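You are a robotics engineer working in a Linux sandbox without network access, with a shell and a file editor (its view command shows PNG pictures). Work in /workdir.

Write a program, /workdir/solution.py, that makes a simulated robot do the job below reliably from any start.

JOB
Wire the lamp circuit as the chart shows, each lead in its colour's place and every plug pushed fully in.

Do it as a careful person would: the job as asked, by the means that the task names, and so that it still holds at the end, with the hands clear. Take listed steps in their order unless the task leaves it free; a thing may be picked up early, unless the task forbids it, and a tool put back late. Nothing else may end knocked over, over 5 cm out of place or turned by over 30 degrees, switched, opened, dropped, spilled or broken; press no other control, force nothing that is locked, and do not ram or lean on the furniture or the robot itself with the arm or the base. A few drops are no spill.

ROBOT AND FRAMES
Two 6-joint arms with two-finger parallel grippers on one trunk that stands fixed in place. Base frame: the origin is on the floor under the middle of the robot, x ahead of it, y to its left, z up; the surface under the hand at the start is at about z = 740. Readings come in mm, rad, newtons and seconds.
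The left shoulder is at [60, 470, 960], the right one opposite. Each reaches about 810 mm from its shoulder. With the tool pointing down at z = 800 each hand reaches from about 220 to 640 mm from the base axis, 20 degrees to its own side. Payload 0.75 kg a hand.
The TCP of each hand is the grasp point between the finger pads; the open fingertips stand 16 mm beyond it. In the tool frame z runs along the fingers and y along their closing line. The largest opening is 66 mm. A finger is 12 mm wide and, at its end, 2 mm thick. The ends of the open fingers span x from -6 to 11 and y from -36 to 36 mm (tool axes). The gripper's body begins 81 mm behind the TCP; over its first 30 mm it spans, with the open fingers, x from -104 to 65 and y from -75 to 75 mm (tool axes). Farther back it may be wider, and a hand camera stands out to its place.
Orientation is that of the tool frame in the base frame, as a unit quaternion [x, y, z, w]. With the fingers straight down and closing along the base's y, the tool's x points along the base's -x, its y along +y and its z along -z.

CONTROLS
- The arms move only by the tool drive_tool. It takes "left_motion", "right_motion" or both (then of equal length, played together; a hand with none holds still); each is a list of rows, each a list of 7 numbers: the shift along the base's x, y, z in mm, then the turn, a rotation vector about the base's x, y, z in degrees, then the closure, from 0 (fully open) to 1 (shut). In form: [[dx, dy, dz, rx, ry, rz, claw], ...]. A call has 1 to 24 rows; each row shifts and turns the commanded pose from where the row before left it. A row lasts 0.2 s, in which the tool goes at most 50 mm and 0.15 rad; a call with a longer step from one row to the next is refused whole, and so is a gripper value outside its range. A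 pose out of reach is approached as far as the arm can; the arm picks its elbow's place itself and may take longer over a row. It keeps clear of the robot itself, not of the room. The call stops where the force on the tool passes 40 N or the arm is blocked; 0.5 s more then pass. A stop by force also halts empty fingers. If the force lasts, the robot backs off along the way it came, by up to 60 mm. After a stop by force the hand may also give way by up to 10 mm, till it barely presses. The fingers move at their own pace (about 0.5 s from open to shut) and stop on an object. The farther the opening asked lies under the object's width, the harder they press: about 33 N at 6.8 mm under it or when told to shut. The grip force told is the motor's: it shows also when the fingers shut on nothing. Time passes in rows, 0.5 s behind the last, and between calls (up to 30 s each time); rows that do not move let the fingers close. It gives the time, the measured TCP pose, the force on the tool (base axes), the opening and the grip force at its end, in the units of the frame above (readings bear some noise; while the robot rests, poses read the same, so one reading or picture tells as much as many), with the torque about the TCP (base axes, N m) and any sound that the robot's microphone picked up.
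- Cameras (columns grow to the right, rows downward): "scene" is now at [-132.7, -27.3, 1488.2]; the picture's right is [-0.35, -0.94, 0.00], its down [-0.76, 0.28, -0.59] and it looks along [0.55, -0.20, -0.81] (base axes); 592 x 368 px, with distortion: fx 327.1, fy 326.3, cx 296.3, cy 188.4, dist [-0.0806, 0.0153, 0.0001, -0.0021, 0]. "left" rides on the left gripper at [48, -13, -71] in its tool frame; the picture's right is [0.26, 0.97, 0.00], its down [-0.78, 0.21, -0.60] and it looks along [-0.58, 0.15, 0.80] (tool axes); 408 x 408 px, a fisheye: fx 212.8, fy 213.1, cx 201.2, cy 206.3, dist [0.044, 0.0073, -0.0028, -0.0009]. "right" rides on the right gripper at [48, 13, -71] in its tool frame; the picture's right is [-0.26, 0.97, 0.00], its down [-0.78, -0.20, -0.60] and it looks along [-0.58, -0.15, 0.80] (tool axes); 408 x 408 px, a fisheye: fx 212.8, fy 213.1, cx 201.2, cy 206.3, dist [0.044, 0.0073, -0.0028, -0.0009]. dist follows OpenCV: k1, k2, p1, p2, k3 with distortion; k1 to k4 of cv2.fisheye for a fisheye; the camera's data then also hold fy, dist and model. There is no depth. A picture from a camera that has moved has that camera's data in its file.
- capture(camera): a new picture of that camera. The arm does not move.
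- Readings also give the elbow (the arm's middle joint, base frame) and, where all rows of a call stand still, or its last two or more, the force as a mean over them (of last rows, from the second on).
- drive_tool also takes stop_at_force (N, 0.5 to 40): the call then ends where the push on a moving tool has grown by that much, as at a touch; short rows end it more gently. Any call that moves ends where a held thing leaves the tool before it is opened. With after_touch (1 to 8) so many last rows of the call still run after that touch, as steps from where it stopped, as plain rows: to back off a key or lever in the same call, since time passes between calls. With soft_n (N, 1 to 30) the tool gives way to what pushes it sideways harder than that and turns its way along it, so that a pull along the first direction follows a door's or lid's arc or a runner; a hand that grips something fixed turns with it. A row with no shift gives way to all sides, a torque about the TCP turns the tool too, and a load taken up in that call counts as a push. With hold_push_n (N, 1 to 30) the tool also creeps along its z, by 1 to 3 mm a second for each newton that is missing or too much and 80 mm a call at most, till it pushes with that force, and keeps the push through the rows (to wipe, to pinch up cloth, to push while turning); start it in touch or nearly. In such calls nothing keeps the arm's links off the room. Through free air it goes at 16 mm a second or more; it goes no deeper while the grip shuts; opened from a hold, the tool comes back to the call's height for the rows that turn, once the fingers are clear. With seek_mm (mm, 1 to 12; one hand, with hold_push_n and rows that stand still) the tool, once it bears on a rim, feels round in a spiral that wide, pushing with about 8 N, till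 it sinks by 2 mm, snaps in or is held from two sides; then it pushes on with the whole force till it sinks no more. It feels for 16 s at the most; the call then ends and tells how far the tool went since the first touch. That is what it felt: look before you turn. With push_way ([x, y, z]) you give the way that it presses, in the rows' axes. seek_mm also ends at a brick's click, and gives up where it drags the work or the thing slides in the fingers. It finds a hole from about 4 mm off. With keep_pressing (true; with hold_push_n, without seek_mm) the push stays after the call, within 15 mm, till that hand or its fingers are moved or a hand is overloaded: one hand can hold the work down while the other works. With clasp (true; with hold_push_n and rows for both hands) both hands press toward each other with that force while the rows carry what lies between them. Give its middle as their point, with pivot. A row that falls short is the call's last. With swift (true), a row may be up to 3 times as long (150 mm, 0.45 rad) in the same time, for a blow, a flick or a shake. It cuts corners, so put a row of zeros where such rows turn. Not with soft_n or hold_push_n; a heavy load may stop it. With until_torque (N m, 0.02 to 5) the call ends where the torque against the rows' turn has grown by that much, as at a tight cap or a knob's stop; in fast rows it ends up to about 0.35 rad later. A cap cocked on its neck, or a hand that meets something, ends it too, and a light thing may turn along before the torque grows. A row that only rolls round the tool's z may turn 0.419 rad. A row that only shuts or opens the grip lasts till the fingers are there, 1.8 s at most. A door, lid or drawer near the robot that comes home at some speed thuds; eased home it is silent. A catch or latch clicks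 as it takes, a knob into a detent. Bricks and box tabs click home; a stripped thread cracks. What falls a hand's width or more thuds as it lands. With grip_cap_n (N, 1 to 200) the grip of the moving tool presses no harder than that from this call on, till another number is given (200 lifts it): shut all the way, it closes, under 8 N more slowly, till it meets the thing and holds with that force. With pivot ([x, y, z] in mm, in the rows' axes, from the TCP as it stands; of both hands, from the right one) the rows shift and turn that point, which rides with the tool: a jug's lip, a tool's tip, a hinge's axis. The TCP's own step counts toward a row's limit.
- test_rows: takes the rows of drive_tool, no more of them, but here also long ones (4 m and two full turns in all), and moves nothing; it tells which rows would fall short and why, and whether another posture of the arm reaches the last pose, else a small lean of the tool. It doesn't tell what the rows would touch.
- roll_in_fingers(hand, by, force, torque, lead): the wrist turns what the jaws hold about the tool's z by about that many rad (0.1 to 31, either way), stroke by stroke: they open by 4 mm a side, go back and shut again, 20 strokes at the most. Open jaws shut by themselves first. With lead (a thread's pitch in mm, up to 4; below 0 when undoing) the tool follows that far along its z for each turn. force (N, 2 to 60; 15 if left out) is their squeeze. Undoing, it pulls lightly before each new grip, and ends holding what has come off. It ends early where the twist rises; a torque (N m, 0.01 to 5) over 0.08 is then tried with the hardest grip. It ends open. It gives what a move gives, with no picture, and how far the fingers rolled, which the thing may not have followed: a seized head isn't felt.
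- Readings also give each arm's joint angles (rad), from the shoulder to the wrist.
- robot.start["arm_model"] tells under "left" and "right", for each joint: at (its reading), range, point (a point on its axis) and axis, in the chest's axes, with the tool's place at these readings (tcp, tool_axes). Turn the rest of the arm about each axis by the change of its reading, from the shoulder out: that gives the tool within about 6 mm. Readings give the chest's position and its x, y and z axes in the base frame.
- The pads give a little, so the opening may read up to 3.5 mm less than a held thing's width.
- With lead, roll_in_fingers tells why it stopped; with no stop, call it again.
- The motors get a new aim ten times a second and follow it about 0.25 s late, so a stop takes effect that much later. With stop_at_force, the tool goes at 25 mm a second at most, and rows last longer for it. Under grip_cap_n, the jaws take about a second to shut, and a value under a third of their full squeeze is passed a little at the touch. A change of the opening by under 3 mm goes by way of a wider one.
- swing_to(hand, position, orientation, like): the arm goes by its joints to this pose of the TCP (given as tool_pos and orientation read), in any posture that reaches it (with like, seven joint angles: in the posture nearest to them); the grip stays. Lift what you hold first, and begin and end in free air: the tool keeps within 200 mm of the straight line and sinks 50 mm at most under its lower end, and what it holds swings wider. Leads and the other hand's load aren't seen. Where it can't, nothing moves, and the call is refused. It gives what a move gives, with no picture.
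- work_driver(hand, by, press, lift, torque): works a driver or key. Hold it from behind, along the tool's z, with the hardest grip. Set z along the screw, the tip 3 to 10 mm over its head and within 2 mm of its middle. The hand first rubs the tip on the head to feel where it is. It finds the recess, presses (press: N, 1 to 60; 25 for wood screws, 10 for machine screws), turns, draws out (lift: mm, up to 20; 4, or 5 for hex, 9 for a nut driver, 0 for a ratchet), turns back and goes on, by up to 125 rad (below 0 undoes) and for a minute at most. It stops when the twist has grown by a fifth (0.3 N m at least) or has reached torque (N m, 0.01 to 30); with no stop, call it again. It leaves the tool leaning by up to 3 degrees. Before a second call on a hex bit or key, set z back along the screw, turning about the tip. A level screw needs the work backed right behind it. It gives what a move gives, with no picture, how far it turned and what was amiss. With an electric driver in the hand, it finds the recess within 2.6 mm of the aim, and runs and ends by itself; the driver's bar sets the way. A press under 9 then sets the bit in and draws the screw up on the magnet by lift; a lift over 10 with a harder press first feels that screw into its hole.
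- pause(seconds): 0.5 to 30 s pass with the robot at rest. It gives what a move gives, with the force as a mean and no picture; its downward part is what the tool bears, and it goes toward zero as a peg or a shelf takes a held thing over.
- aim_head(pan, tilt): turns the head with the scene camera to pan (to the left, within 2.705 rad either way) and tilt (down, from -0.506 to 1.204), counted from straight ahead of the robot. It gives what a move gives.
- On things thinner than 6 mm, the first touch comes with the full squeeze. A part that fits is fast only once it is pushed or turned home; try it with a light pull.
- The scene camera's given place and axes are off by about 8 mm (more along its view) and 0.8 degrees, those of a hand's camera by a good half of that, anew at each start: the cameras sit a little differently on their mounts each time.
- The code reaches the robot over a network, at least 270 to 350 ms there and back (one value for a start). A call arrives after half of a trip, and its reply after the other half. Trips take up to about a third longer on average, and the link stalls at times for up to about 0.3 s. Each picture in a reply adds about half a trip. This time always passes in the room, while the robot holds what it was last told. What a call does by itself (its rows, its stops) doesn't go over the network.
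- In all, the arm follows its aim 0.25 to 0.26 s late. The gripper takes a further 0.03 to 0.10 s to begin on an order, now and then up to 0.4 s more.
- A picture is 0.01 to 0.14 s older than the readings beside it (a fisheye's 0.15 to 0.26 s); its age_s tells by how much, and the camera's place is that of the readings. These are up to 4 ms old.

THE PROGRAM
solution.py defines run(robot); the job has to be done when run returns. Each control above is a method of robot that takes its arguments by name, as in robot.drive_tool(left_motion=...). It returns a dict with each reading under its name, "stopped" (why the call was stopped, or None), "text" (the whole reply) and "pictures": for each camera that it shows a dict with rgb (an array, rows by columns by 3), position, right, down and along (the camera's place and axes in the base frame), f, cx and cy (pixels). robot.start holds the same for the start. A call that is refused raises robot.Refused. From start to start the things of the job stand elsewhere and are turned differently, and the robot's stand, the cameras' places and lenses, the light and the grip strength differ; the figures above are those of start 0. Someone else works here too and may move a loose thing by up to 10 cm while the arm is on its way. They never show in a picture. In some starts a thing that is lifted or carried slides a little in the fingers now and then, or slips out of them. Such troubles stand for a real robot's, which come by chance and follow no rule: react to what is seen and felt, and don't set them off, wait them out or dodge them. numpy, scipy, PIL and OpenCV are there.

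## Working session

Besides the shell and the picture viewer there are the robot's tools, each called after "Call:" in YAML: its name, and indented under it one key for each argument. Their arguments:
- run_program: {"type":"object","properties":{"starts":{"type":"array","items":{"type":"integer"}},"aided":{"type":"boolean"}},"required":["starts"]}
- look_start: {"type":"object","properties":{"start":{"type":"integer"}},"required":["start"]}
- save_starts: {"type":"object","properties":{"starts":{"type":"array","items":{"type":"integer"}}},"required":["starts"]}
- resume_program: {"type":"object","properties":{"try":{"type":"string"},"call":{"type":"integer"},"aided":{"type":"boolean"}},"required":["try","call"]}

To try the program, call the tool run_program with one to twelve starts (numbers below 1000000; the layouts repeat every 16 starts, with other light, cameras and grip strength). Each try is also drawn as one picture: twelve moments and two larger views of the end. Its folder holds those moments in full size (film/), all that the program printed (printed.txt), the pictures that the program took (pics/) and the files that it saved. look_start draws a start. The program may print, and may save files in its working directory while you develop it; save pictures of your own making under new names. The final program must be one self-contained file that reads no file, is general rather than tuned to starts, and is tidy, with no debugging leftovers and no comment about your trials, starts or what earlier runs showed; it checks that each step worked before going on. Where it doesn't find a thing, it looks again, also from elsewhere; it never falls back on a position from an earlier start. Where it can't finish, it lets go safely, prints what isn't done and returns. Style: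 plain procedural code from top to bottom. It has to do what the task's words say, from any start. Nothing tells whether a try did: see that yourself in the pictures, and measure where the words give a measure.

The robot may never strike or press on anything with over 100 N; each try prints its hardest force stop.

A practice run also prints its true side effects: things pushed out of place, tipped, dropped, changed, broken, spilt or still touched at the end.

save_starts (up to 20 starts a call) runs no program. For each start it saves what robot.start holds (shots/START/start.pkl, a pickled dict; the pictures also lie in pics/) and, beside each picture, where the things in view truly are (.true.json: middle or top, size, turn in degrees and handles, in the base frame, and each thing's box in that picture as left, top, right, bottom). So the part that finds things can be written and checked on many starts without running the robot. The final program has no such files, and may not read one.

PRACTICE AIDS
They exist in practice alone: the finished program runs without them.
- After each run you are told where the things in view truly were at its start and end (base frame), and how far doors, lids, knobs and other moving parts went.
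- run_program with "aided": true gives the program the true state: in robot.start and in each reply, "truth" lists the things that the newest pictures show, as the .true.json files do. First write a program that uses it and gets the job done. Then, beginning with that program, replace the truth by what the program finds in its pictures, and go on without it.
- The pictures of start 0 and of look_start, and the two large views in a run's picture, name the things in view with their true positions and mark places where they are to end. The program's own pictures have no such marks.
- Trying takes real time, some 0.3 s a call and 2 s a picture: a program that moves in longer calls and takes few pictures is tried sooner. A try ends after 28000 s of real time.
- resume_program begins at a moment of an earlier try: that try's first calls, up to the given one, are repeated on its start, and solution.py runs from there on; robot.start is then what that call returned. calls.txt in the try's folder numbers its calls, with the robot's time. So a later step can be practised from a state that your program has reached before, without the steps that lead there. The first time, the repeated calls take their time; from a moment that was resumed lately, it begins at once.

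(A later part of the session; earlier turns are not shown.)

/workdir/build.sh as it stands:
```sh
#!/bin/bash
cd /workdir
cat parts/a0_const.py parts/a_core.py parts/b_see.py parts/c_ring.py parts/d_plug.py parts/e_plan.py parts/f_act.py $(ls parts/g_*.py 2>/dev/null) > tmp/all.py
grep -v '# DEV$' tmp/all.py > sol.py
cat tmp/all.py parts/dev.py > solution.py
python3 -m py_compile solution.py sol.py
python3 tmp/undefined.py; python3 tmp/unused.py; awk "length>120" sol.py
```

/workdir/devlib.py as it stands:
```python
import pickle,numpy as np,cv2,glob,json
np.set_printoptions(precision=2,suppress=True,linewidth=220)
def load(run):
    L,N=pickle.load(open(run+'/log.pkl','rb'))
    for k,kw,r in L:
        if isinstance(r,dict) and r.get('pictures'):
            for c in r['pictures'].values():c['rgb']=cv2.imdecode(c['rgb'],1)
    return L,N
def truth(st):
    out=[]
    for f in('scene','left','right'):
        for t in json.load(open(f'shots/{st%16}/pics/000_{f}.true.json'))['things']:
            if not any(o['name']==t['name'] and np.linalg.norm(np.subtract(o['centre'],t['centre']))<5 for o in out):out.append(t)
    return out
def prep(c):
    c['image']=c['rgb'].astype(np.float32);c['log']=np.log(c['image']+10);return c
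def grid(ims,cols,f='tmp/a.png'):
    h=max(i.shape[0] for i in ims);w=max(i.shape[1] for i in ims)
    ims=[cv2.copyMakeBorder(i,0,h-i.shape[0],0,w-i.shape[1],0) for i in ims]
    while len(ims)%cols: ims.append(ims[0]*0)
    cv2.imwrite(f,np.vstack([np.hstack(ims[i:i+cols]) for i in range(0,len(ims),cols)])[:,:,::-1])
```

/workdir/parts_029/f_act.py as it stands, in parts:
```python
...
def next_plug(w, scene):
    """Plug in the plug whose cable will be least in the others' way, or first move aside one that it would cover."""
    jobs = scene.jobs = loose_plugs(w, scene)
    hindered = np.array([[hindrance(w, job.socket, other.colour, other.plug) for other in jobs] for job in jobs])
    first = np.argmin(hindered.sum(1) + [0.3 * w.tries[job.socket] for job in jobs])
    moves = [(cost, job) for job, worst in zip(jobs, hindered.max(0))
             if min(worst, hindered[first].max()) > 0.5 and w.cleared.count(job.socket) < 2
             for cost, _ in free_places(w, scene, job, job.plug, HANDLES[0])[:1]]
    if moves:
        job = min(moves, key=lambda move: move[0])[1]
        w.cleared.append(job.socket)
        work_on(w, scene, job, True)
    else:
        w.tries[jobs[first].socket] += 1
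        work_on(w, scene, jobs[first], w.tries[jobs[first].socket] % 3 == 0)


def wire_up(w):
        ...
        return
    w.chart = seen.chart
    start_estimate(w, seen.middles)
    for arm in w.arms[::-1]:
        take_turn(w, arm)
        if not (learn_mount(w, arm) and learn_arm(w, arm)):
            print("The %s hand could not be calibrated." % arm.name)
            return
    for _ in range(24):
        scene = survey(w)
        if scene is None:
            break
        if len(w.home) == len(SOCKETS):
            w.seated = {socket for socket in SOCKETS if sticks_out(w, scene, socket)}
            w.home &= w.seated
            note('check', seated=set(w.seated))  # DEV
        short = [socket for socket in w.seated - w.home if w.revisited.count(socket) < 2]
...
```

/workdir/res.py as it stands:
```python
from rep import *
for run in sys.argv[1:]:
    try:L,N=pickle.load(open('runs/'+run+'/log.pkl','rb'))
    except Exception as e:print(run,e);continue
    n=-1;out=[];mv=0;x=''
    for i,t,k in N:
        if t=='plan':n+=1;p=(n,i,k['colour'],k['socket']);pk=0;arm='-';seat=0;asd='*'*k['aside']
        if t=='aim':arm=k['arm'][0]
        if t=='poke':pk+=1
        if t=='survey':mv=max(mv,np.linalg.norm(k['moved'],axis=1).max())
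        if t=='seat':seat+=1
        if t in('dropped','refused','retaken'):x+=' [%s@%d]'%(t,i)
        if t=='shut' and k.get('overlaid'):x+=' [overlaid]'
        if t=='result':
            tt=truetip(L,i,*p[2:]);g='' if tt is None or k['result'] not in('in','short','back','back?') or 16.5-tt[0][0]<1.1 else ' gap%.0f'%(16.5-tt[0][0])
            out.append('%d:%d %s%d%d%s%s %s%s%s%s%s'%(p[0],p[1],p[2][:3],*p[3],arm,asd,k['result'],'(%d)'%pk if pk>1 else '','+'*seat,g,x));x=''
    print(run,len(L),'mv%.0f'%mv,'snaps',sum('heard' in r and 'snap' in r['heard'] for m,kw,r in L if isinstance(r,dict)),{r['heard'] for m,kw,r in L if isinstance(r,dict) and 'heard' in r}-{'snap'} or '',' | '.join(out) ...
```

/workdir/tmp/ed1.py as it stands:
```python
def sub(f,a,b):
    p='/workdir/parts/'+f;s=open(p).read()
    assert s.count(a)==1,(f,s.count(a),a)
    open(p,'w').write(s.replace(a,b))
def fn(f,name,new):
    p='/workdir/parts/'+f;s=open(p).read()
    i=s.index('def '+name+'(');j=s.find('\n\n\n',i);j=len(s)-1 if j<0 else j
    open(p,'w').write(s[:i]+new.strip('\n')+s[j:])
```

```bash
cd /workdir; python3 rep.py 029_start201 14 17 20| grep -E "^==|held|retaken|stage|poke|result|lay|run" | cut -c1-130 | head -60; cat pics_of.py | head -20; ls runs/029_start201/pics | sed -n '1,3p;$p'
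```

```text
== 14 424 blue (2, 1) False [352.5, 23.4, 746.0, -10.0]
 held 0.53 [-0.2, 1.5, -0.8] [0.0, -4.1, 3.0]
  stage 435 {'askew': 5.65, 'step': -2.0, 'seen': False}
 held 0.46 [-0.1, -0.1, -1.0] [-0.1, 3.2, -1.0]
  retaken 437 {'off': [-4.43, 0.5, 9.77, 0.51, -29.62, 0.54], 'share': 0.52}
  stage 437 {'askew': 24.96, 'step': 0.0, 'seen': False}
  lay 439 {'e': [3.97, -2.73, 17.16], 'f': [-3.9, 6.8, 8.8], 'width': 10.9}
  lay 440 {'e': [9.68, -4.25, 7.16], 'f': [2.3, 0.5, 10.3], 'width': 10.9}
  lay 441 {'e': [9.85, -3.89, 5.95], 'f': [7.7, -5.8, 13.7], 'width': 10.9}
  result 443 {'result': 'missed'}
== 17 492 blue (2, 1) False [375.0, 20.3, 746.0, -20.0]
 held 0.52 [1.4, 1.1, 3.6] [-0.2, -6.2, 1.0]
  retaken 504 {'off': [1.29, 0.37, 11.91, -0.35, -22.13, -1.03], 'share': 0.65}
  stage 504 {'askew': 21.53, 'step': 0.0, 'seen': False}
  lay 506 {'e': [0.57, -3.36, 19.63], 'f': [1.6, -1.4, 3.4], 'width': 10.8}
  lay 507 {'e': [-1.08, -1.72, 1.36], 'f': [0.5, -1.3, 4.6], 'width': 10.8}
  lay 507 {'e': [-1.08, -1.72, 1.36], 'f': [0.5, -1.3, 4.6], 'width': 10.8}
  result 509 {'result': 'missed'}
== 20 554 blue (2, 1) False [361.5, 27.6, 746.0, -10.0]
 held 0.62 [-0.1, 1.1, 5.3] [-0.5, -5.1, 1.3]
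  stage 565 {'askew': 5.49, 'step': 0.0, 'seen': False}
 held 0.60 [1.0, -0.2, -0.4] [0.3, -0.4, -0.3]
  stage 567 {'askew': 0.24, 'step': -2.0, 'seen': True}
 run 50 [-1.9, -1.8, -0.9] [-3.5, 7.9, 1.4] 
 run 35 [0.5, 1.6, -1.2] [-5.0, 9.0, 0.8] 
 held 0.66 [-0.7, -0.3, 0.1] [-0.1, 0.9, -0.2]
 run 24 [-0.8, -0.2, -0.3] [-5.3, 8.1, 0.9] 
 held 0.60 [-0.4, -0.2, 0.1] [-0.0, 0.5, -0.1]
 run 14 [0.7, 0.0, -0.0] [-5.3, 9.3, 1.2] 
 held 0.65 [-0.4, -0.6, 2.3] [-0.1, -4.9, -1.0]
  retaken 574 {'off': [1.68, 0.64, 7.09, -0.23, -12.65, -0.13], 'share': 0.69}
 run 8 [0.3, -1.8, 0.2] [-6.0, 8.8, 1.5] 
 held 0.64 [-0.7, -0.4, 0.9] [-0.0, -0.5, -0.4]
 run 3 [-0.4, 0.3, 0.3] [-4.4, 6.0, 0.7] 
 run -2 [0.5, 1.7, -0.5] [-6.8, 9.5, 1.1] [0.6, -7.3, -1.7]
  poke 593 {'at': [1.68, 0.56], 'went_in': np.True_}
  result 605 {'result': 'in'}
from devlib import *
import sys
# usage: pics_of.py cols run:a-b run:a-b ...
ims=[];cache={}
for spec in sys.argv[2:]:
    run,rng=spec.split(':');a,b=map(int,(rng.split('-')*2)[:2])
    if run not in cache:cache[run]=load('runs/'+run)[0]
    L=cache[run]
    for i in range(a,min(b+1,len(L))):
        m,kw,r=L[i]
        if m=='capture':
            im=r['pictures'][kw['camera']]['rgb']
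            im=im[::-1,::-1] if kw['camera']!='scene' else cv2.resize(im[90:294,170:410],(408,347),interpolation=cv2.INTER_CUBIC)
            im=np.ascontiguousarray(im);cv2.putText(im,run[4:]+' '+str(i),(3,14),0,0.5,(255,255,255),1);ims.append(im)
grid(ims,int(sys.argv[1]))
000_left.json
000_left.png
000_right.json
652_scene.png
```

```bash
cd /workdir; python3 pics_of.py 4 029_start201:244-246 029_start201:363-365 029_start201:422-424 029_start201:435-437 029_start201:458 029_start201:504 029_start201:607-608; python3 -c "
import cv2;print(cv2.imread('tmp/a.png').shape)"
```

```text
(816, 1632, 3)
```

View /workdir/tmp/a.png

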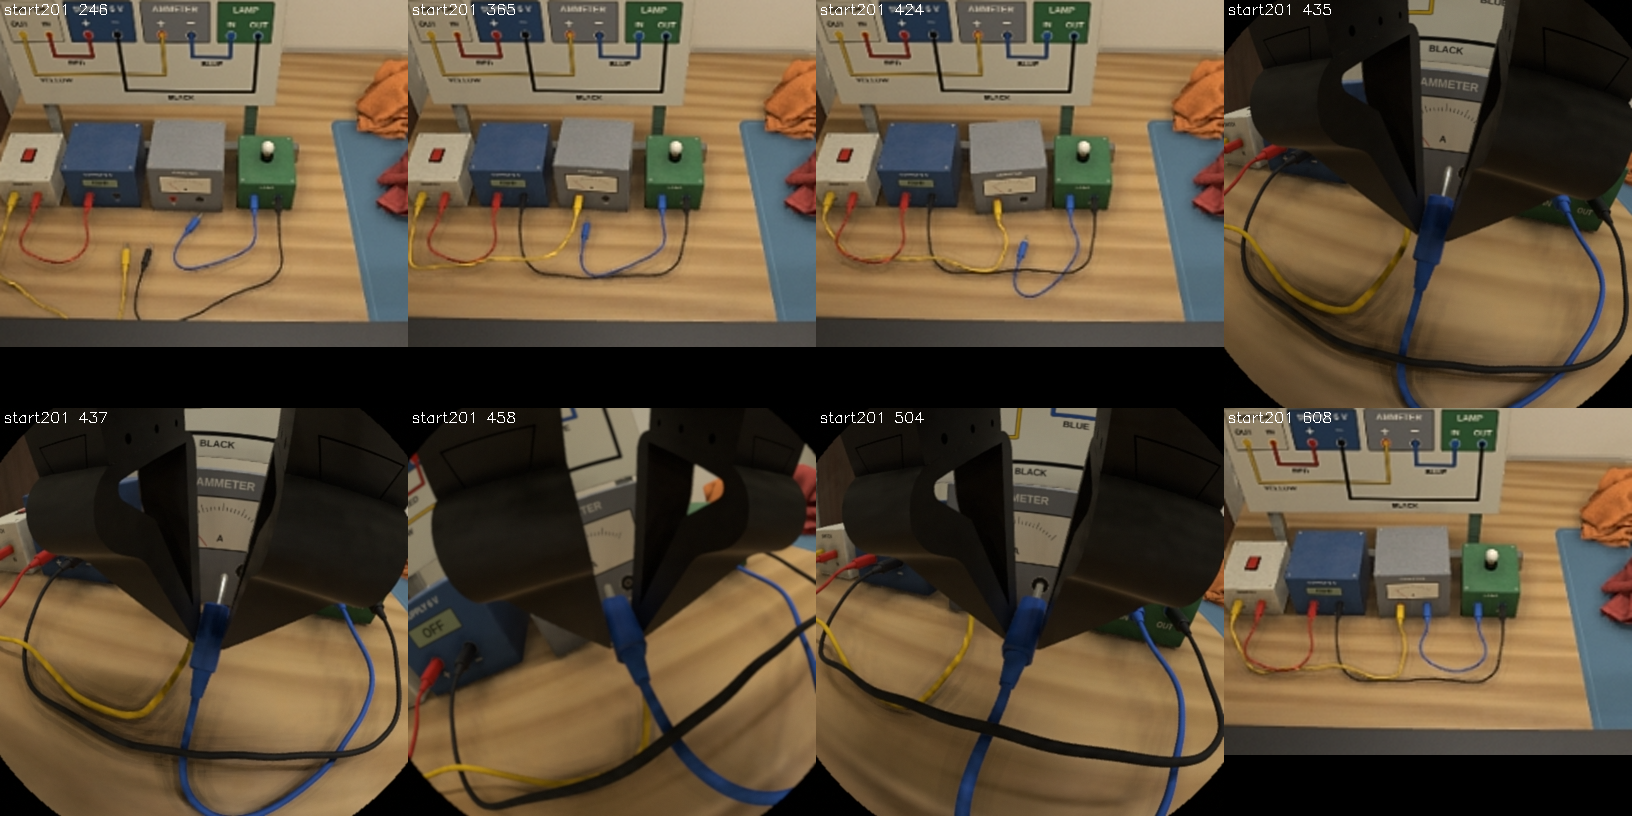

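```bash
cd /workdir; python3 res.py $(ls runs | grep -E "^02[5679]") | python3 -c "
import sys,re
for l in sys.stdin:
    parts=l.split('|');name=l.split()[0]
    ev=[re.search(r'\d+:\d+ (\w+\d\d)([lr])?(\*)? (.*)',p) for p in parts];ev=[e.groups() for e in ev if e]
    for i,e in enumerate(ev):
        if not e[2] and not e[3].startswith('in'):
            nx=[(j-i,x[2] or '',x[3].strip()) for j,x in enumerate(ev) if j>i and x[0]==e[0]]
            print(name,i,e[0],e[3].strip()[:30],'->',' ; '.join('+%d%s %s'%(a,b,c[:14]) for a,b,c in nx[:4]))
" | grep -v start201
```

```text
025_start145 1 red10 moved -> +5 in
025_start148 7 bla11 no way -> +1 in [overlaid]
025_start149 4 yel00 short(6)+ -> +1 back?+ ; +3 in [overlaid]
025_start149 5 yel00 back?+ -> +2 in [overlaid]
025_start150 1 red10 moved [overlaid] -> +5 in
025_start151 2 blu21 moved -> +4 in
025_start153 2 blu21 moved -> +4 in
026_start149 2 blu21 missed [retaken@119] -> +5 in
026_start149 6 bla11 moved -> +3 in [overlaid]
026_start152 6 yel20 short+ -> +1 back?+ ; +3 in [overlaid]
026_start152 7 yel20 back?+ -> +2 in [overlaid]
026_start153 2 blu21 moved -> +4 moved ; +5* moved ; +6 in
026_start153 6 blu21 moved -> +1* moved ; +2 in
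026_start160 7 bla31 no way -> +1 in
026_start163 4 yel00 missed [retaken@218] [retaken@ -> +2 in
026_start164 1 red10 moved -> +7 in(2)
026_start164 6 bla11 no way -> +3 in [overlaid]
026_start166 1 red10 moved [overlaid] -> +4 in(3)
026_start169 2 blu21 moved -> +4 in [overlaid] 
026_start174 6 bla11 no way -> +2 in
027_start167 2 blu21 moved -> +4 no grip ; +5* moved [overlai ; +8 in
027_start167 6 blu21 no grip -> +1* moved [overlai ; +4 in
027_start170 1 red10 missed(8) [retaken@222] -> +5 in
027_start172 3 blu30 missed(8) [retaken@144] -> +2 in
027_start173 8 yel20 missed [retaken@312] -> +1 in
027_start185 2 blu21 moved -> +4 in
029_start193 1 red10 moved -> +5 in
029_start194 5 bla31 missed++ [retaken@237] [retake -> +1 in
029_start196 7 yel20 missed [dropped@286] -> +1 in(2)
029_start196 9 bla11 missed [dropped@353] -> +1 in(2)
029_start198 1 red10 moved [overlaid] -> +5 in
029_start199 2 blu21 moved -> +6 in
```

```bash
cd /workdir/tmp; python3 - <<'E'
from ed1 import *
sub('f_act.py','[0.3 * w.tries[job.socket] for job in jobs]','[0.3 * (w.tries[job.socket] // 2) for job in jobs]')
sub('f_act.py','for _ in range(24):','for _ in range(32):')
E
cd ..; ./build.sh; diff -r parts_029 parts
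```

```text
names checked
unused top ['run']
attrs unread set()
diff -r parts_029/f_act.py parts/f_act.py
582c582
<     first = np.argmin(hindered.sum(1) + [0.3 * w.tries[job.socket] for job in jobs])
---
>     first = np.argmin(hindered.sum(1) + [0.3 * (w.tries[job.socket] // 2) for job in jobs])
609c609
<     for _ in range(24):
---
>     for _ in range(32):
```

Call:
run_program:
  starts: [205,206,207,208,209,214,215,217,233,230,231,212]

```text
start 205: the program ran to its end; ended at 515 s after 325 calls; force stops 0; side effects: none; picture: runs/030_start205/film.png
truly, at the start (base frame, mm): red test lead middle [266.0, 144.0, 743.0]; red banana plug middle [371.0, 181.0, 746.0], turned -117.0 degrees; red banana plug middle [298.0, 38.0, 746.0], turned -117.0 degrees; yellow test lead middle [229.0, 120.0, 742.0]; yellow banana plug middle [337.0, 249.0, 746.0], turned -89.0 degrees; yellow banana plug middle [342.0, -5.0, 746.0], turned -89.0 degrees; blue test lead middle [294.0, -186.0, 743.0]; blue banana plug middle [353.0, -93.0, 746.0], turned -79.0 degrees; blue banana plug middle [385.0, -249.0, 746.0], turned -79.0 degrees; black test lead middle [263.0, -148.0, 742.0]; black banana plug middle [394.0, -41.0, 746.0], turned -100.0 degrees; black banana plug middle [350.0, -292.0, 746.0], turned -100.0 degrees; battery supply middle [500.0, 55.0, 795.0], turned -90.0 degrees; switch box middle [486.0, 192.0, 780.0], turned -92.0 degrees; ammeter middle [500.0, -100.0, 802.0], turned -90.0 degrees; lamp box middle [500.0, -242.0, 800.0], turned -90.0 degrees
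truly, at the end (base frame, mm): red test lead middle [339.0, 128.0, 772.0]; red banana plug middle [415.0, 177.0, 782.0], turned -95.0 degrees; red banana plug middle [428.0, 79.0, 782.0], turned -90.0 degrees; yellow test lead middle [325.0, 73.0, 756.0]; yellow banana plug middle [419.0, 221.0, 782.0], turned -94.0 degrees; yellow banana plug middle [428.0, -76.0, 782.0], turned -90.0 degrees; blue test lead middle [344.0, -172.0, 770.0]; blue banana plug middle [427.0, -124.0, 782.0], turned -90.0 degrees; blue banana plug middle [427.0, -220.0, 782.0], turned -90.0 degrees; black test lead middle [329.0, -117.0, 755.0]; black banana plug middle [427.0, 32.0, 782.0], turned -90.0 degrees; black banana plug middle [428.0, -264.0, 782.0], turned -90.0 degrees; red t-shirt middle [506.0, -569.0, 774.0]; lamp box middle [501.0, -242.0, 800.0], turned -90.0 degrees; switch box middle [490.0, 193.0, 780.0], turned -94.0 degrees
cpu 84

start 206: the program ran to its end; ended at 706 s after 449 calls; force stops 0; side effects: none; picture: runs/030_start206/film.png
truly, at the start (base frame, mm): red test lead middle [318.0, 22.0, 745.0]; red banana plug middle [325.0, 125.0, 746.0], turned -54.0 degrees; red banana plug middle [429.0, 22.0, 746.0], turned -45.0 degrees; yellow test lead middle [322.0, 97.0, 742.0]; yellow banana plug middle [435.0, 221.0, 746.0], turned -91.0 degrees; yellow banana plug middle [430.0, -33.0, 746.0], turned -91.0 degrees; blue test lead middle [312.0, -244.0, 743.0]; blue banana plug middle [382.0, -162.0, 746.0], turned -85.0 degrees; blue banana plug middle [396.0, -321.0, 746.0], turned -85.0 degrees; black test lead middle [250.0, -161.0, 742.0]; black banana plug middle [400.0, -84.0, 746.0], turned -112.0 degrees;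 black banana plug middle [307.0, -320.0, 746.0], turned -112.0 degrees; battery supply middle [550.0, 5.0, 795.0], turned -90.0 degrees; switch box middle [550.0, 147.0, 780.0], turned -90.0 degrees; ammeter middle [546.0, -147.0, 802.0], turned -88.0 degrees; lamp box middle [550.0, -292.0, 800.0], turned -90.0 degrees
truly, at the end (base frame, mm): red test lead middle [393.0, 77.0, 772.0]; red banana plug middle [478.0, 125.0, 782.0], turned -90.0 degrees; red banana plug middle [477.0, 29.0, 782.0], turned -90.0 degrees; yellow test lead middle [370.0, 24.0, 786.0]; yellow banana plug middle [478.0, 169.0, 782.0], turned -90.0 degrees; yellow banana plug middle [473.0, -127.0, 782.0], turned -87.0 degrees; blue test lead middle [392.0, -218.0, 772.0]; blue banana plug middle [475.0, -175.0, 782.0], turned -87.0 degrees; blue banana plug middle [478.0, -270.0, 782.0], turned -90.0 degrees; black test lead middle [379.0, -166.0, 756.0]; black banana plug middle [478.0, -19.0, 782.0], turned -90.0 degrees; black banana plug middle [478.0, -314.0, 782.0], turned -90.0 degrees; lamp box middle [551.0, -292.0, 800.0], turned -90.0 degrees; red t-shirt middle [556.0, -619.0, 774.0]; ammeter middle [547.0, -147.0, 802.0], turned -87.0 degrees; switch box middle [551.0, 147.0, 780.0], turned -90.0 degrees
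cpu 117

start 207: the program ran to its end; ended at 529 s after 333 calls; force stops 0; side effects: none; picture: runs/030_start207/film.png
truly, at the start (base frame, mm): red test lead middle [257.0, 80.0, 743.0]; red banana plug middle [356.0, 129.0, 746.0], turned -110.0 degrees; red banana plug middle [302.0, -22.0, 746.0], turned -110.0 degrees; yellow test lead middle [222.0, 82.0, 742.0]; yellow banana plug middle [357.0, 184.0, 746.0], turned -101.0 degrees; yellow banana plug middle [306.0, -65.0, 746.0], turned -101.0 degrees; blue test lead middle [280.0, -242.0, 743.0]; blue banana plug middle [361.0, -167.0, 746.0], turned -94.0 degrees; blue banana plug middle [351.0, -327.0, 746.0], turned -94.0 degrees; black test lead middle [210.0, -236.0, 742.0]; black banana plug middle [334.0, -121.0, 746.0], turned -96.0 degrees; black banana plug middle [307.0, -374.0, 746.0], turned -96.0 degrees; battery supply middle [500.0, 5.0, 795.0], turned -90.0 degrees; switch box middle [500.0, 147.0, 780.0], turned -90.0 degrees; ammeter middle [493.0, -148.0, 802.0], turned -96.0 degrees; lamp box middle [494.0, -299.0, 800.0], turned -96.0 degrees
truly, at the end (base frame, mm): red test lead middle [344.0, 77.0, 770.0]; red banana plug middle [428.0, 125.0, 782.0], turned -90.0 degrees; red banana plug middle [427.0, 29.0, 782.0], turned -90.0 degrees; yellow test lead middle [327.0, 24.0, 756.0]; yellow banana plug middle [428.0, 169.0, 782.0], turned -90.0 degrees; yellow banana plug middle [426.0, -125.0, 782.0], turned -93.0 degrees; blue test lead middle [343.0, -223.0, 771.0]; blue banana plug middle [424.0, -173.0, 782.0], turned -93.0 degrees; blue banana plug middle [427.0, -279.0, 782.0], turned -91.0 degrees; black test lead middle [323.0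, -169.0, 786.0]; black banana plug middle [428.0, -19.0, 782.0], turned -90.0 degrees; black banana plug middle [426.0, -323.0, 782.0], turned -92.0 degrees; lamp box middle [499.0, -303.0, 800.0], turned -92.0 degrees; red t-shirt middle [506.0, -619.0, 774.0]; ammeter middle [498.0, -152.0, 802.0], turned -92.0 degrees; switch box middle [501.0, 147.0, 780.0], turned -90.0 degrees
cpu 91

start 208: the program ran to its end; ended at 592 s after 372 calls; force stops 0; side effects: none; picture: runs/030_start208/film.png
truly, at the start (base frame, mm): red test lead middle [275.0, 137.0, 743.0]; red banana plug middle [364.0, 204.0, 746.0], turned -99.0 degrees; red banana plug middle [338.0, 46.0, 746.0], turned -99.0 degrees; yellow test lead middle [247.0, 108.0, 742.0]; yellow banana plug middle [356.0, 237.0, 746.0], turned -89.0 degrees; yellow banana plug middle [360.0, -17.0, 746.0], turned -89.0 degrees; blue test lead middle [277.0, -165.0, 743.0]; blue banana plug middle [374.0, -111.0, 746.0], turned -107.0 degrees; blue banana plug middle [326.0, -264.0, 746.0], turned -107.0 degrees; black test lead middle [266.0, -192.0, 742.0]; black banana plug middle [381.0, -68.0, 746.0], turned -92.0 degrees; black banana plug middle [373.0, -322.0, 746.0], turned -92.0 degrees; ammeter middle [500.0, -100.0, 802.0], turned -90.0 degrees; battery supply middle [493.0, 55.0, 795.0], turned -92.0 degrees; switch box middle [500.0, 197.0, 780.0], turned -90.0 degrees; lamp box middle [500.0, -242.0, 800.0], turned -90.0 degrees
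truly, at the end (base frame, mm): red test lead middle [340.0, 131.0, 772.0]; red banana plug middle [428.0, 175.0, 782.0], turned -90.0 degrees; red banana plug middle [421.0, 82.0, 782.0], turned -92.0 degrees; yellow test lead middle [327.0, 73.0, 756.0]; yellow banana plug middle [427.0, 219.0, 782.0], turned -90.0 degrees; yellow banana plug middle [428.0, -76.0, 782.0], turned -90.0 degrees; blue test lead middle [344.0, -171.0, 771.0]; blue banana plug middle [428.0, -124.0, 782.0], turned -90.0 degrees; blue banana plug middle [428.0, -220.0, 782.0], turned -90.0 degrees; black test lead middle [326.0, -114.0, 756.0]; black banana plug middle [419.0, 34.0, 782.0], turned -92.0 degrees; black banana plug middle [428.0, -264.0, 782.0], turned -90.0 degrees; red t-shirt middle [506.0, -569.0, 774.0]; lamp box middle [501.0, -242.0, 800.0], turned -90.0 degrees; switch box middle [501.0, 197.0, 780.0], turned -90.0 degrees; ammeter middle [501.0, -100.0, 802.0], turned -90.0 degrees
cpu 89

start 209: the program ran to its end; ended at 493 s after 317 calls; force stops 0; side effects: none; picture: runs/030_start209/film.png
truly, at the start (base frame, mm): red test lead middle [305.0, 253.0, 743.0]; red banana plug middle [402.0, 307.0, 746.0], turned -107.0 degrees; red banana plug middle [354.0, 154.0, 746.0], turned -107.0 degrees; yellow test lead middle [270.0, 242.0, 742.0]; yellow banana plug middle [392.0, 357.0, 746.0], turned -95.0 degrees; yellow banana plug middle [368.0, 104.0, 746.0], turned -95.0 degrees; blue test lead middle [306.0, -104.0, 743.0]; blue banana plug middle [368.0, -12.0, 746.0], turned -80.0 degrees; blue banana plug middle [395.0, -170.0, 746.0], turned -80.0 degrees; black test lead middle [277.0, -22.0, 742.0]; black banana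 plug middle [435.0, 37.0, 746.0], turned -119.0 degrees; black banana plug middle [313.0, -186.0, 746.0], turned -119.0 degrees; ammeter middle [545.0, 4.0, 802.0], turned -91.0 degrees; lamp box middle [548.0, -141.0, 800.0], turned -93.0 degrees; battery supply middle [550.0, 155.0, 795.0], turned -90.0 degrees; switch box middle [544.0, 303.0, 780.0], turned -85.0 degrees
truly, at the end (base frame, mm): red test lead middle [394.0, 232.0, 771.0]; red banana plug middle [477.0, 286.0, 782.0], turned -90.0 degrees; red banana plug middle [476.0, 179.0, 782.0], turned -90.0 degrees; yellow test lead middle [377.0, 181.0, 756.0]; yellow banana plug middle [476.0, 330.0, 782.0], turned -90.0 degrees; yellow banana plug middle [477.0, 30.0, 782.0], turned -91.0 degrees; blue test lead middle [394.0, -66.0, 769.0]; blue banana plug middle [475.0, -17.0, 782.0], turned -92.0 degrees; blue banana plug middle [478.0, -120.0, 782.0], turned -90.0 degrees; black test lead middle [379.0, -17.0, 756.0]; black banana plug middle [477.0, 131.0, 782.0], turned -90.0 degrees; black banana plug middle [477.0, -164.0, 782.0], turned -91.0 degrees; red t-shirt middle [556.0, -469.0, 774.0]; switch box middle [550.0, 308.0, 780.0], turned -90.0 degrees; battery supply middle [550.0, 155.0, 795.0], turned -90.0 degrees
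cpu 78

start 214: the program ran to its end; ended at 605 s after 369 calls; force stops 0; side effects: none; picture: runs/030_start214/film.png
truly, at the start (base frame, mm): red test lead middle [381.0, 89.0, 743.0]; red banana plug middle [410.0, 196.0, 746.0], turned -61.0 degrees; red banana plug middle [487.0, 56.0, 746.0], turned -61.0 degrees; yellow test lead middle [338.0, 141.0, 742.0]; yellow banana plug middle [472.0, 243.0, 746.0], turned -101.0 degrees; yellow banana plug middle [422.0, -6.0, 746.0], turned -101.0 degrees; blue test lead middle [360.0, -170.0, 743.0]; blue banana plug middle [465.0, -133.0, 746.0], turned -117.0 degrees; blue banana plug middle [392.0, -276.0, 746.0], turned -117.0 degrees; black test lead middle [337.0, -220.0, 742.0]; black banana plug middle [422.0, -74.0, 746.0], turned -79.0 degrees; black banana plug middle [470.0, -324.0, 746.0], turned -79.0 degrees; switch box middle [593.0, 194.0, 780.0], turned -84.0 degrees; battery supply middle [600.0, 55.0, 795.0], turned -90.0 degrees; ammeter middle [591.0, -94.0, 802.0], turned -90.0 degrees; lamp box middle [596.0, -242.0, 800.0], turned -89.0 degrees
truly, at the end (base frame, mm): red test lead middle [444.0, 128.0, 776.0]; red banana plug middle [528.0, 176.0, 782.0], turned -90.0 degrees; red banana plug middle [527.0, 78.0, 782.0], turned -89.0 degrees; yellow test lead middle [422.0, 77.0, 756.0]; yellow banana plug middle [527.0, 220.0, 782.0], turned -90.0 degrees; yellow banana plug middle [520.0, -71.0, 782.0], turned -90.0 degrees; blue test lead middle [441.0, -171.0, 771.0]; blue banana plug middle [520.0, -119.0, 782.0], turned -90.0 degrees; blue banana plug middle [528.0, -219.0, 782.0], turned -89.0 degrees; black test lead middle [428.0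, -117.0, 756.0]; black banana plug middle [528.0, 30.0, 782.0], turned -89.0 degrees; black banana plug middle [528.0, -263.0, 782.0], turned -90.0 degrees; red t-shirt middle [606.0, -569.0, 774.0]; lamp box middle [601.0, -241.0, 800.0], turned -90.0 degrees
cpu 88

start 215: the program ran to its end; ended at 931 s after 592 calls; force stops 0; side effects: none; picture: runs/030_start215/film.png
truly, at the start (base frame, mm): red test lead middle [303.0, 96.0, 743.0]; red banana plug middle [382.0, 173.0, 746.0], turned -92.0 degrees; red banana plug middle [378.0, 13.0, 746.0], turned -92.0 degrees; yellow test lead middle [270.0, 102.0, 742.0]; yellow banana plug middle [386.0, 225.0, 746.0], turned -92.0 degrees; yellow banana plug middle [377.0, -29.0, 746.0], turned -92.0 degrees; blue test lead middle [207.0, -214.0, 745.0]; blue banana plug middle [283.0, -132.0, 746.0], turned -88.0 degrees; blue banana plug middle [285.0, -292.0, 746.0], turned -88.0 degrees; black test lead middle [252.0, -201.0, 742.0]; black banana plug middle [365.0, -76.0, 746.0], turned -91.0 degrees; black banana plug middle [360.0, -330.0, 746.0], turned -91.0 degrees; ammeter middle [500.0, -150.0, 802.0], turned -90.0 degrees; lamp box middle [500.0, -292.0, 800.0], turned -90.0 degrees; battery supply middle [500.0, 5.0, 795.0], turned -90.0 degrees; switch box middle [487.0, 150.0, 780.0], turned -90.0 degrees
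truly, at the end (base frame, mm): red test lead middle [344.0, 82.0, 771.0]; red banana plug middle [427.0, 135.0, 782.0], turned -91.0 degrees; red banana plug middle [428.0, 29.0, 782.0], turned -90.0 degrees; yellow test lead middle [330.0, 26.0, 757.0]; yellow banana plug middle [428.0, 179.0, 782.0], turned -91.0 degrees; yellow banana plug middle [428.0, -126.0, 782.0], turned -90.0 degrees; blue test lead middle [346.0, -220.0, 766.0]; blue banana plug middle [428.0, -174.0, 782.0], turned -90.0 degrees; blue banana plug middle [428.0, -270.0, 782.0], turned -90.0 degrees; black test lead middle [329.0, -170.0, 754.0]; black banana plug middle [427.0, -19.0, 782.0], turned -90.0 degrees; black banana plug middle [428.0, -314.0, 782.0], turned -90.0 degrees; lamp box middle [501.0, -292.0, 800.0], turned -90.0 degrees; red t-shirt middle [506.0, -619.0, 774.0]; switch box middle [500.0, 156.0, 780.0], turned -91.0 degrees; ammeter middle [501.0, -150.0, 802.0], turned -90.0 degrees
cpu 183

start 217: the program ran to its end; ended at 570 s after 358 calls; force stops 0; side effects: none; picture: runs/030_start217/film.png
truly, at the start (base frame, mm): red test lead middle [289.0, 265.0, 743.0]; red banana plug middle [339.0, 364.0, 746.0], turned -73.0 degrees; red banana plug middle [386.0, 211.0, 746.0], turned -73.0 degrees; yellow test lead middle [215.0, 277.0, 742.0]; yellow banana plug middle [321.0, 409.0, 746.0], turned -88.0 degrees; yellow banana plug middle [332.0, 155.0, 746.0], turned -87.0 degrees; blue test lead middle [212.0, -14.0, 743.0]; blue banana plug middle [283.0, 71.0, 746.0], turned -86.0 degrees; blue banana plug middle [294.0, -89.0, 746.0], turned -86.0 degrees; black test lead middle [215.0, -1.0, 742.0]; black banana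 plug middle [334.0, 118.0, 746.0], turned -94.0 degrees; black banana plug middle [317.0, -135.0, 746.0], turned -94.0 degrees; ammeter middle [493.0, 51.0, 802.0], turned -92.0 degrees; lamp box middle [495.0, -90.0, 800.0], turned -95.0 degrees; battery supply middle [500.0, 205.0, 795.0], turned -90.0 degrees; switch box middle [500.0, 347.0, 780.0], turned -90.0 degrees
truly, at the end (base frame, mm): red test lead middle [344.0, 276.0, 770.0]; red banana plug middle [428.0, 325.0, 782.0], turned -90.0 degrees; red banana plug middle [427.0, 229.0, 782.0], turned -90.0 degrees; yellow test lead middle [322.0, 232.0, 784.0]; yellow banana plug middle [428.0, 369.0, 782.0], turned -90.0 degrees; yellow banana plug middle [426.0, 79.0, 782.0], turned -93.0 degrees; blue test lead middle [341.0, -9.0, 771.0]; blue banana plug middle [424.0, 31.0, 782.0], turned -93.0 degrees; blue banana plug middle [426.0, -61.0, 782.0], turned -95.0 degrees; black test lead middle [322.0, 42.0, 756.0]; black banana plug middle [427.0, 181.0, 782.0], turned -90.0 degrees; black banana plug middle [422.0, -105.0, 782.0], turned -95.0 degrees; red t-shirt middle [506.0, -419.0, 774.0]; switch box middle [500.0, 347.0, 780.0], turned -90.0 degrees; battery supply middle [500.0, 205.0, 795.0], turned -90.0 degrees
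cpu 92

start 233: the program ran to its end; ended at 620 s after 397 calls; force stops 0; side effects: none; picture: runs/030_start233/film.png
truly, at the start (base frame, mm): red test lead middle [289.0, 265.0, 743.0]; red banana plug middle [339.0, 364.0, 746.0], turned -73.0 degrees; red banana plug middle [386.0, 211.0, 746.0], turned -73.0 degrees; yellow test lead middle [215.0, 277.0, 742.0]; yellow banana plug middle [321.0, 409.0, 746.0], turned -87.0 degrees; yellow banana plug middle [332.0, 155.0, 746.0], turned -87.0 degrees; blue test lead middle [212.0, -14.0, 743.0]; blue banana plug middle [283.0, 71.0, 746.0], turned -86.0 degrees; blue banana plug middle [294.0, -88.0, 746.0], turned -86.0 degrees; black test lead middle [215.0, -1.0, 742.0]; black banana plug middle [334.0, 118.0, 746.0], turned -94.0 degrees; black banana plug middle [317.0, -135.0, 746.0], turned -94.0 degrees; ammeter middle [493.0, 51.0, 802.0], turned -92.0 degrees; lamp box middle [495.0, -89.0, 800.0], turned -95.0 degrees; switch box middle [500.0, 347.0, 780.0], turned -90.0 degrees; battery supply middle [500.0, 205.0, 795.0], turned -90.0 degrees
truly, at the end (base frame, mm): red test lead middle [344.0, 277.0, 771.0]; red banana plug middle [428.0, 326.0, 782.0], turned -90.0 degrees; red banana plug middle [427.0, 229.0, 782.0], turned -90.0 degrees; yellow test lead middle [326.0, 224.0, 757.0]; yellow banana plug middle [428.0, 369.0, 782.0], turned -90.0 degrees; yellow banana plug middle [428.0, 78.0, 782.0], turned -91.0 degrees; blue test lead middle [344.0, -13.0, 770.0]; blue banana plug middle [428.0, 30.0, 782.0], turned -90.0 degrees; blue banana plug middle [427.0, -65.0, 782.0], turned -93.0 degrees; black test lead middle [325.0, 38.0, 755.0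]; black banana plug middle [427.0, 181.0, 782.0], turned -90.0 degrees; black banana plug middle [424.0, -108.0, 782.0], turned -93.0 degrees; switch box middle [500.0, 347.0, 780.0], turned -90.0 degrees; red t-shirt middle [506.0, -419.0, 774.0]; battery supply middle [500.0, 205.0, 795.0], turned -90.0 degrees
cpu 103

start 230: the program ran to its end; ended at 703 s after 438 calls; force stops 1, the hardest at 40 N; side effects: none; picture: runs/030_start230/film.png
truly, at the start (base frame, mm): red test lead middle [381.0, 89.0, 743.0]; red banana plug middle [410.0, 196.0, 746.0], turned -61.0 degrees; red banana plug middle [487.0, 56.0, 746.0], turned -61.0 degrees; yellow test lead middle [338.0, 141.0, 742.0]; yellow banana plug middle [472.0, 243.0, 746.0], turned -101.0 degrees; yellow banana plug middle [422.0, -6.0, 746.0], turned -101.0 degrees; blue test lead middle [360.0, -170.0, 743.0]; blue banana plug middle [465.0, -133.0, 746.0], turned -117.0 degrees; blue banana plug middle [392.0, -276.0, 746.0], turned -117.0 degrees; black test lead middle [337.0, -220.0, 742.0]; black banana plug middle [422.0, -74.0, 746.0], turned -79.0 degrees; black banana plug middle [470.0, -324.0, 746.0], turned -79.0 degrees; ammeter middle [591.0, -94.0, 802.0], turned -90.0 degrees; lamp box middle [596.0, -242.0, 800.0], turned -89.0 degrees; battery supply middle [600.0, 55.0, 795.0], turned -90.0 degrees; switch box middle [593.0, 194.0, 780.0], turned -84.0 degrees
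truly, at the end (base frame, mm): red test lead middle [443.0, 129.0, 775.0]; red banana plug middle [528.0, 176.0, 782.0], turned -90.0 degrees; red banana plug middle [527.0, 79.0, 782.0], turned -90.0 degrees; yellow test lead middle [427.0, 76.0, 757.0]; yellow banana plug middle [528.0, 220.0, 782.0], turned -90.0 degrees; yellow banana plug middle [527.0, -74.0, 782.0], turned -90.0 degrees; blue test lead middle [444.0, -168.0, 775.0]; blue banana plug middle [528.0, -121.0, 782.0], turned -90.0 degrees; blue banana plug middle [528.0, -219.0, 782.0], turned -90.0 degrees; black test lead middle [429.0, -116.0, 756.0]; black banana plug middle [528.0, 31.0, 782.0], turned -90.0 degrees; black banana plug middle [528.0, -263.0, 782.0], turned -90.0 degrees; red t-shirt middle [606.0, -569.0, 774.0]; lamp box middle [601.0, -241.0, 800.0], turned -90.0 degrees
cpu 125

start 231: the program ran to its end; ended at 838 s after 509 calls; force stops 0; side effects: none; picture: runs/030_start231/film.png
truly, at the start (base frame, mm): red test lead middle [303.0, 96.0, 743.0]; red banana plug middle [382.0, 173.0, 746.0], turned -92.0 degrees; red banana plug middle [378.0, 13.0, 746.0], turned -92.0 degrees; yellow test lead middle [270.0, 102.0, 742.0]; yellow banana plug middle [386.0, 225.0, 746.0], turned -92.0 degrees; yellow banana plug middle [377.0, -29.0, 746.0], turned -92.0 degrees; blue test lead middle [207.0, -214.0, 745.0]; blue banana plug middle [283.0, -132.0, 746.0], turned -88.0 degrees; blue banana plug middle [285.0, -292.0, 746.0], turned -88.0 degrees; black test lead middle [252.0, -201.0, 742.0]; black banana plug middle [365.0, -76.0, 746.0], turned -91.0 degrees; black banana plug middle [360.0, -330.0, 746.0], turned -91.0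 degrees; switch box middle [487.0, 150.0, 780.0], turned -90.0 degrees; battery supply middle [500.0, 5.0, 795.0], turned -90.0 degrees; ammeter middle [500.0, -150.0, 802.0], turned -90.0 degrees; lamp box middle [500.0, -292.0, 800.0], turned -90.0 degrees
truly, at the end (base frame, mm): red test lead middle [344.0, 82.0, 771.0]; red banana plug middle [427.0, 134.0, 782.0], turned -91.0 degrees; red banana plug middle [427.0, 29.0, 782.0], turned -90.0 degrees; yellow test lead middle [328.0, 27.0, 758.0]; yellow banana plug middle [428.0, 178.0, 782.0], turned -90.0 degrees; yellow banana plug middle [428.0, -126.0, 782.0], turned -90.0 degrees; blue test lead middle [344.0, -220.0, 773.0]; blue banana plug middle [428.0, -174.0, 782.0], turned -90.0 degrees; blue banana plug middle [428.0, -269.0, 782.0], turned -90.0 degrees; black test lead middle [328.0, -157.0, 755.0]; black banana plug middle [428.0, -19.0, 782.0], turned -90.0 degrees; black banana plug middle [427.0, -313.0, 782.0], turned -90.0 degrees; lamp box middle [500.0, -292.0, 800.0], turned -91.0 degrees; red t-shirt middle [506.0, -619.0, 774.0]; switch box middle [500.0, 156.0, 780.0], turned -90.0 degrees; ammeter middle [501.0, -150.0, 802.0], turned -90.0 degrees
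cpu 180

start 212: the program ran to its end; ended at 488 s after 312 calls; force stops 1, the hardest at 40 N; side effects: none; picture: runs/030_start212/film.png
truly, at the start (base frame, mm): red test lead middle [311.0, 146.0, 743.0]; red banana plug middle [395.0, 217.0, 746.0], turned -96.0 degrees; red banana plug middle [378.0, 58.0, 746.0], turned -96.0 degrees; yellow test lead middle [278.0, 136.0, 742.0]; yellow banana plug middle [380.0, 270.0, 746.0], turned -86.0 degrees; yellow banana plug middle [398.0, 16.0, 746.0], turned -86.0 degrees; blue test lead middle [301.0, -168.0, 743.0]; blue banana plug middle [354.0, -71.0, 746.0], turned -75.0 degrees; blue banana plug middle [396.0, -225.0, 746.0], turned -75.0 degrees; black test lead middle [234.0, -164.0, 742.0]; black banana plug middle [336.0, -29.0, 746.0], turned -86.0 degrees; black banana plug middle [353.0, -283.0, 746.0], turned -86.0 degrees; switch box middle [543.0, 197.0, 780.0], turned -92.0 degrees; battery supply middle [548.0, 53.0, 795.0], turned -92.0 degrees; ammeter middle [548.0, -103.0, 802.0], turned -89.0 degrees; lamp box middle [550.0, -242.0, 800.0], turned -90.0 degrees
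truly, at the end (base frame, mm): red test lead middle [392.0, 133.0, 771.0]; red banana plug middle [473.0, 183.0, 782.0], turned -95.0 degrees; red banana plug middle [476.0, 79.0, 782.0], turned -91.0 degrees; yellow test lead middle [381.0, 75.0, 755.0]; yellow banana plug middle [476.0, 226.0, 782.0], turned -94.0 degrees; yellow banana plug middle [477.0, -80.0, 782.0], turned -89.0 degrees; blue test lead middle [394.0, -173.0, 772.0]; blue banana plug middle [478.0, -128.0, 782.0], turned -90.0 degrees; blue banana plug middle [478.0, -220.0, 782.0], turned -89.0 degrees; black test lead middle [378.0, -116.0, 756.0]; black banana plug middle [475.0, 31.0, 782.0], turned -92.0 degrees; black banana plug middle [478.0, -264.0, 782.0], turned -90.0 degrees; red t-shirt middle [556.0, -569.0, 774.0]; lamp box middle [551.0, -242.0, 800.0], turned -90.0 degrees; switch box middle [547.0, 199.0, 780.0], turned -94.0 degrees
cpu 68
```

```bash
cd /workdir; cp -r parts parts_030; cp sol.py sol_030.py; python3 res.py $(ls runs | grep ^030) | sed -E 's/[0-9]+:[0-9]+ [a-z]+[0-9]{2}[lr] in \| //g' | cut -c1-520; python3 - <<'E'
import pickle
for r in ('030_start230','030_start212'):
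    L,N=pickle.load(open('/workdir/runs/%s/log.pkl'%r,'rb'))
    for i,t,k in N:
        if t=='dropped':print(r,i,k['arm'],k['stopped'])
E
```

```text
030_start205 326 mv7 snaps 8  6:239 yel20r* moved | 8:291 yel20r in 
030_start206 450 mv7 snaps 8  4:175 yel00l missed(6) | 8:417 bla11r in 
030_start207 334 mv8 snaps 8  2:103 blu21r in(2) | 6:250 yel20r* moved | 8:301 yel20r in 
030_start208 373 mv7 snaps 8  1:68 red10l in(2) | 4:190 yel00l in(2)+ | 7:322 bla31r no way | 8:330 bla31r in+ 
030_start209 318 mv8 snaps 8  6:230 yel20l* moved | 8:281 yel20l in 
030_start212 313 mv5 snaps 8  2:105 blu21r in [dropped@114] | 5:205 bla31r no way | 8:277 bla11l in [overlaid] 
030_start214 370 mv13 snaps 8  6:242 yel20r* moved | 7:260 bla11r in(3)+ | 8:335 yel20r in 
030_start215 593 mv19 snaps 8  2:100 blu21r moved | 4:149 blu30r missed(6) [overlaid] [retaken@171] | 5:286 blu30r no grip | 6:296 yel00l in(2)+ | 7:363 yel20r in(3)+ | 8:441 bla11r no way | 9:446 bla11r in(2) [retaken@458] | 10:495 blu30r* moved [overlaid] | 12:546 blu30r in+ [retaken@558] [retaken@565] 
030_start217 359 mv7 snaps 8  2:100 blu21l moved | 4:152 blu30r moved [overlaid] | 8:273 bla11l* moved | 10:326 bla11l in 
030_start230 439 mv8 snaps 8  0:36 red01l in+ | 1:82 red10r in(2) | 2:136 blu21r missed [dropped@146] [retaken@149] | 5:232 yel00l in+ | 6:278 bla31r in+ [retaken@292] | 7:323 yel20r* moved | 9:375 yel20r in(2) [retaken@412] 
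030_start231 510 mv18 snaps 8  0:32 red01l in(2) | 2:116 blu21r moved | 4:166 blu30r no grip | 5:176 blu30r no grip | 7:224 yel20r missed [retaken@246] | 8:254 yel20r in(2)+ [retaken@291] | 10:351 blu30r* no grip [overlaid] | 11:367 blu30r moved [overlaid] | 12:384 bla31r* moved | 13:401 blu30r moved [overlaid] | 15:458 blu30r* moved | 16:475 blu30r in 
030_start233 398 mv7 snaps 8  2:107 blu21l moved | 3:125 blu21l in [retaken@137] | 4:160 blu30r moved [overlaid] | 5:179 blu30r in(2) | 7:265 bla31r in(2) | 8:315 yel20l* moved | 10:364 yel20l in 
030_start230 146 right stopped in row 1 (right hand): the force on the tool passed its limit at 40 N (the readings are from after the stop); the commanded pose is now the measured one
030_start212 114 right stopped in row 1 (right hand): the force on the tool passed its limit at 40 N (the readings are from after the stop); the commanded pose is now the measured one
```

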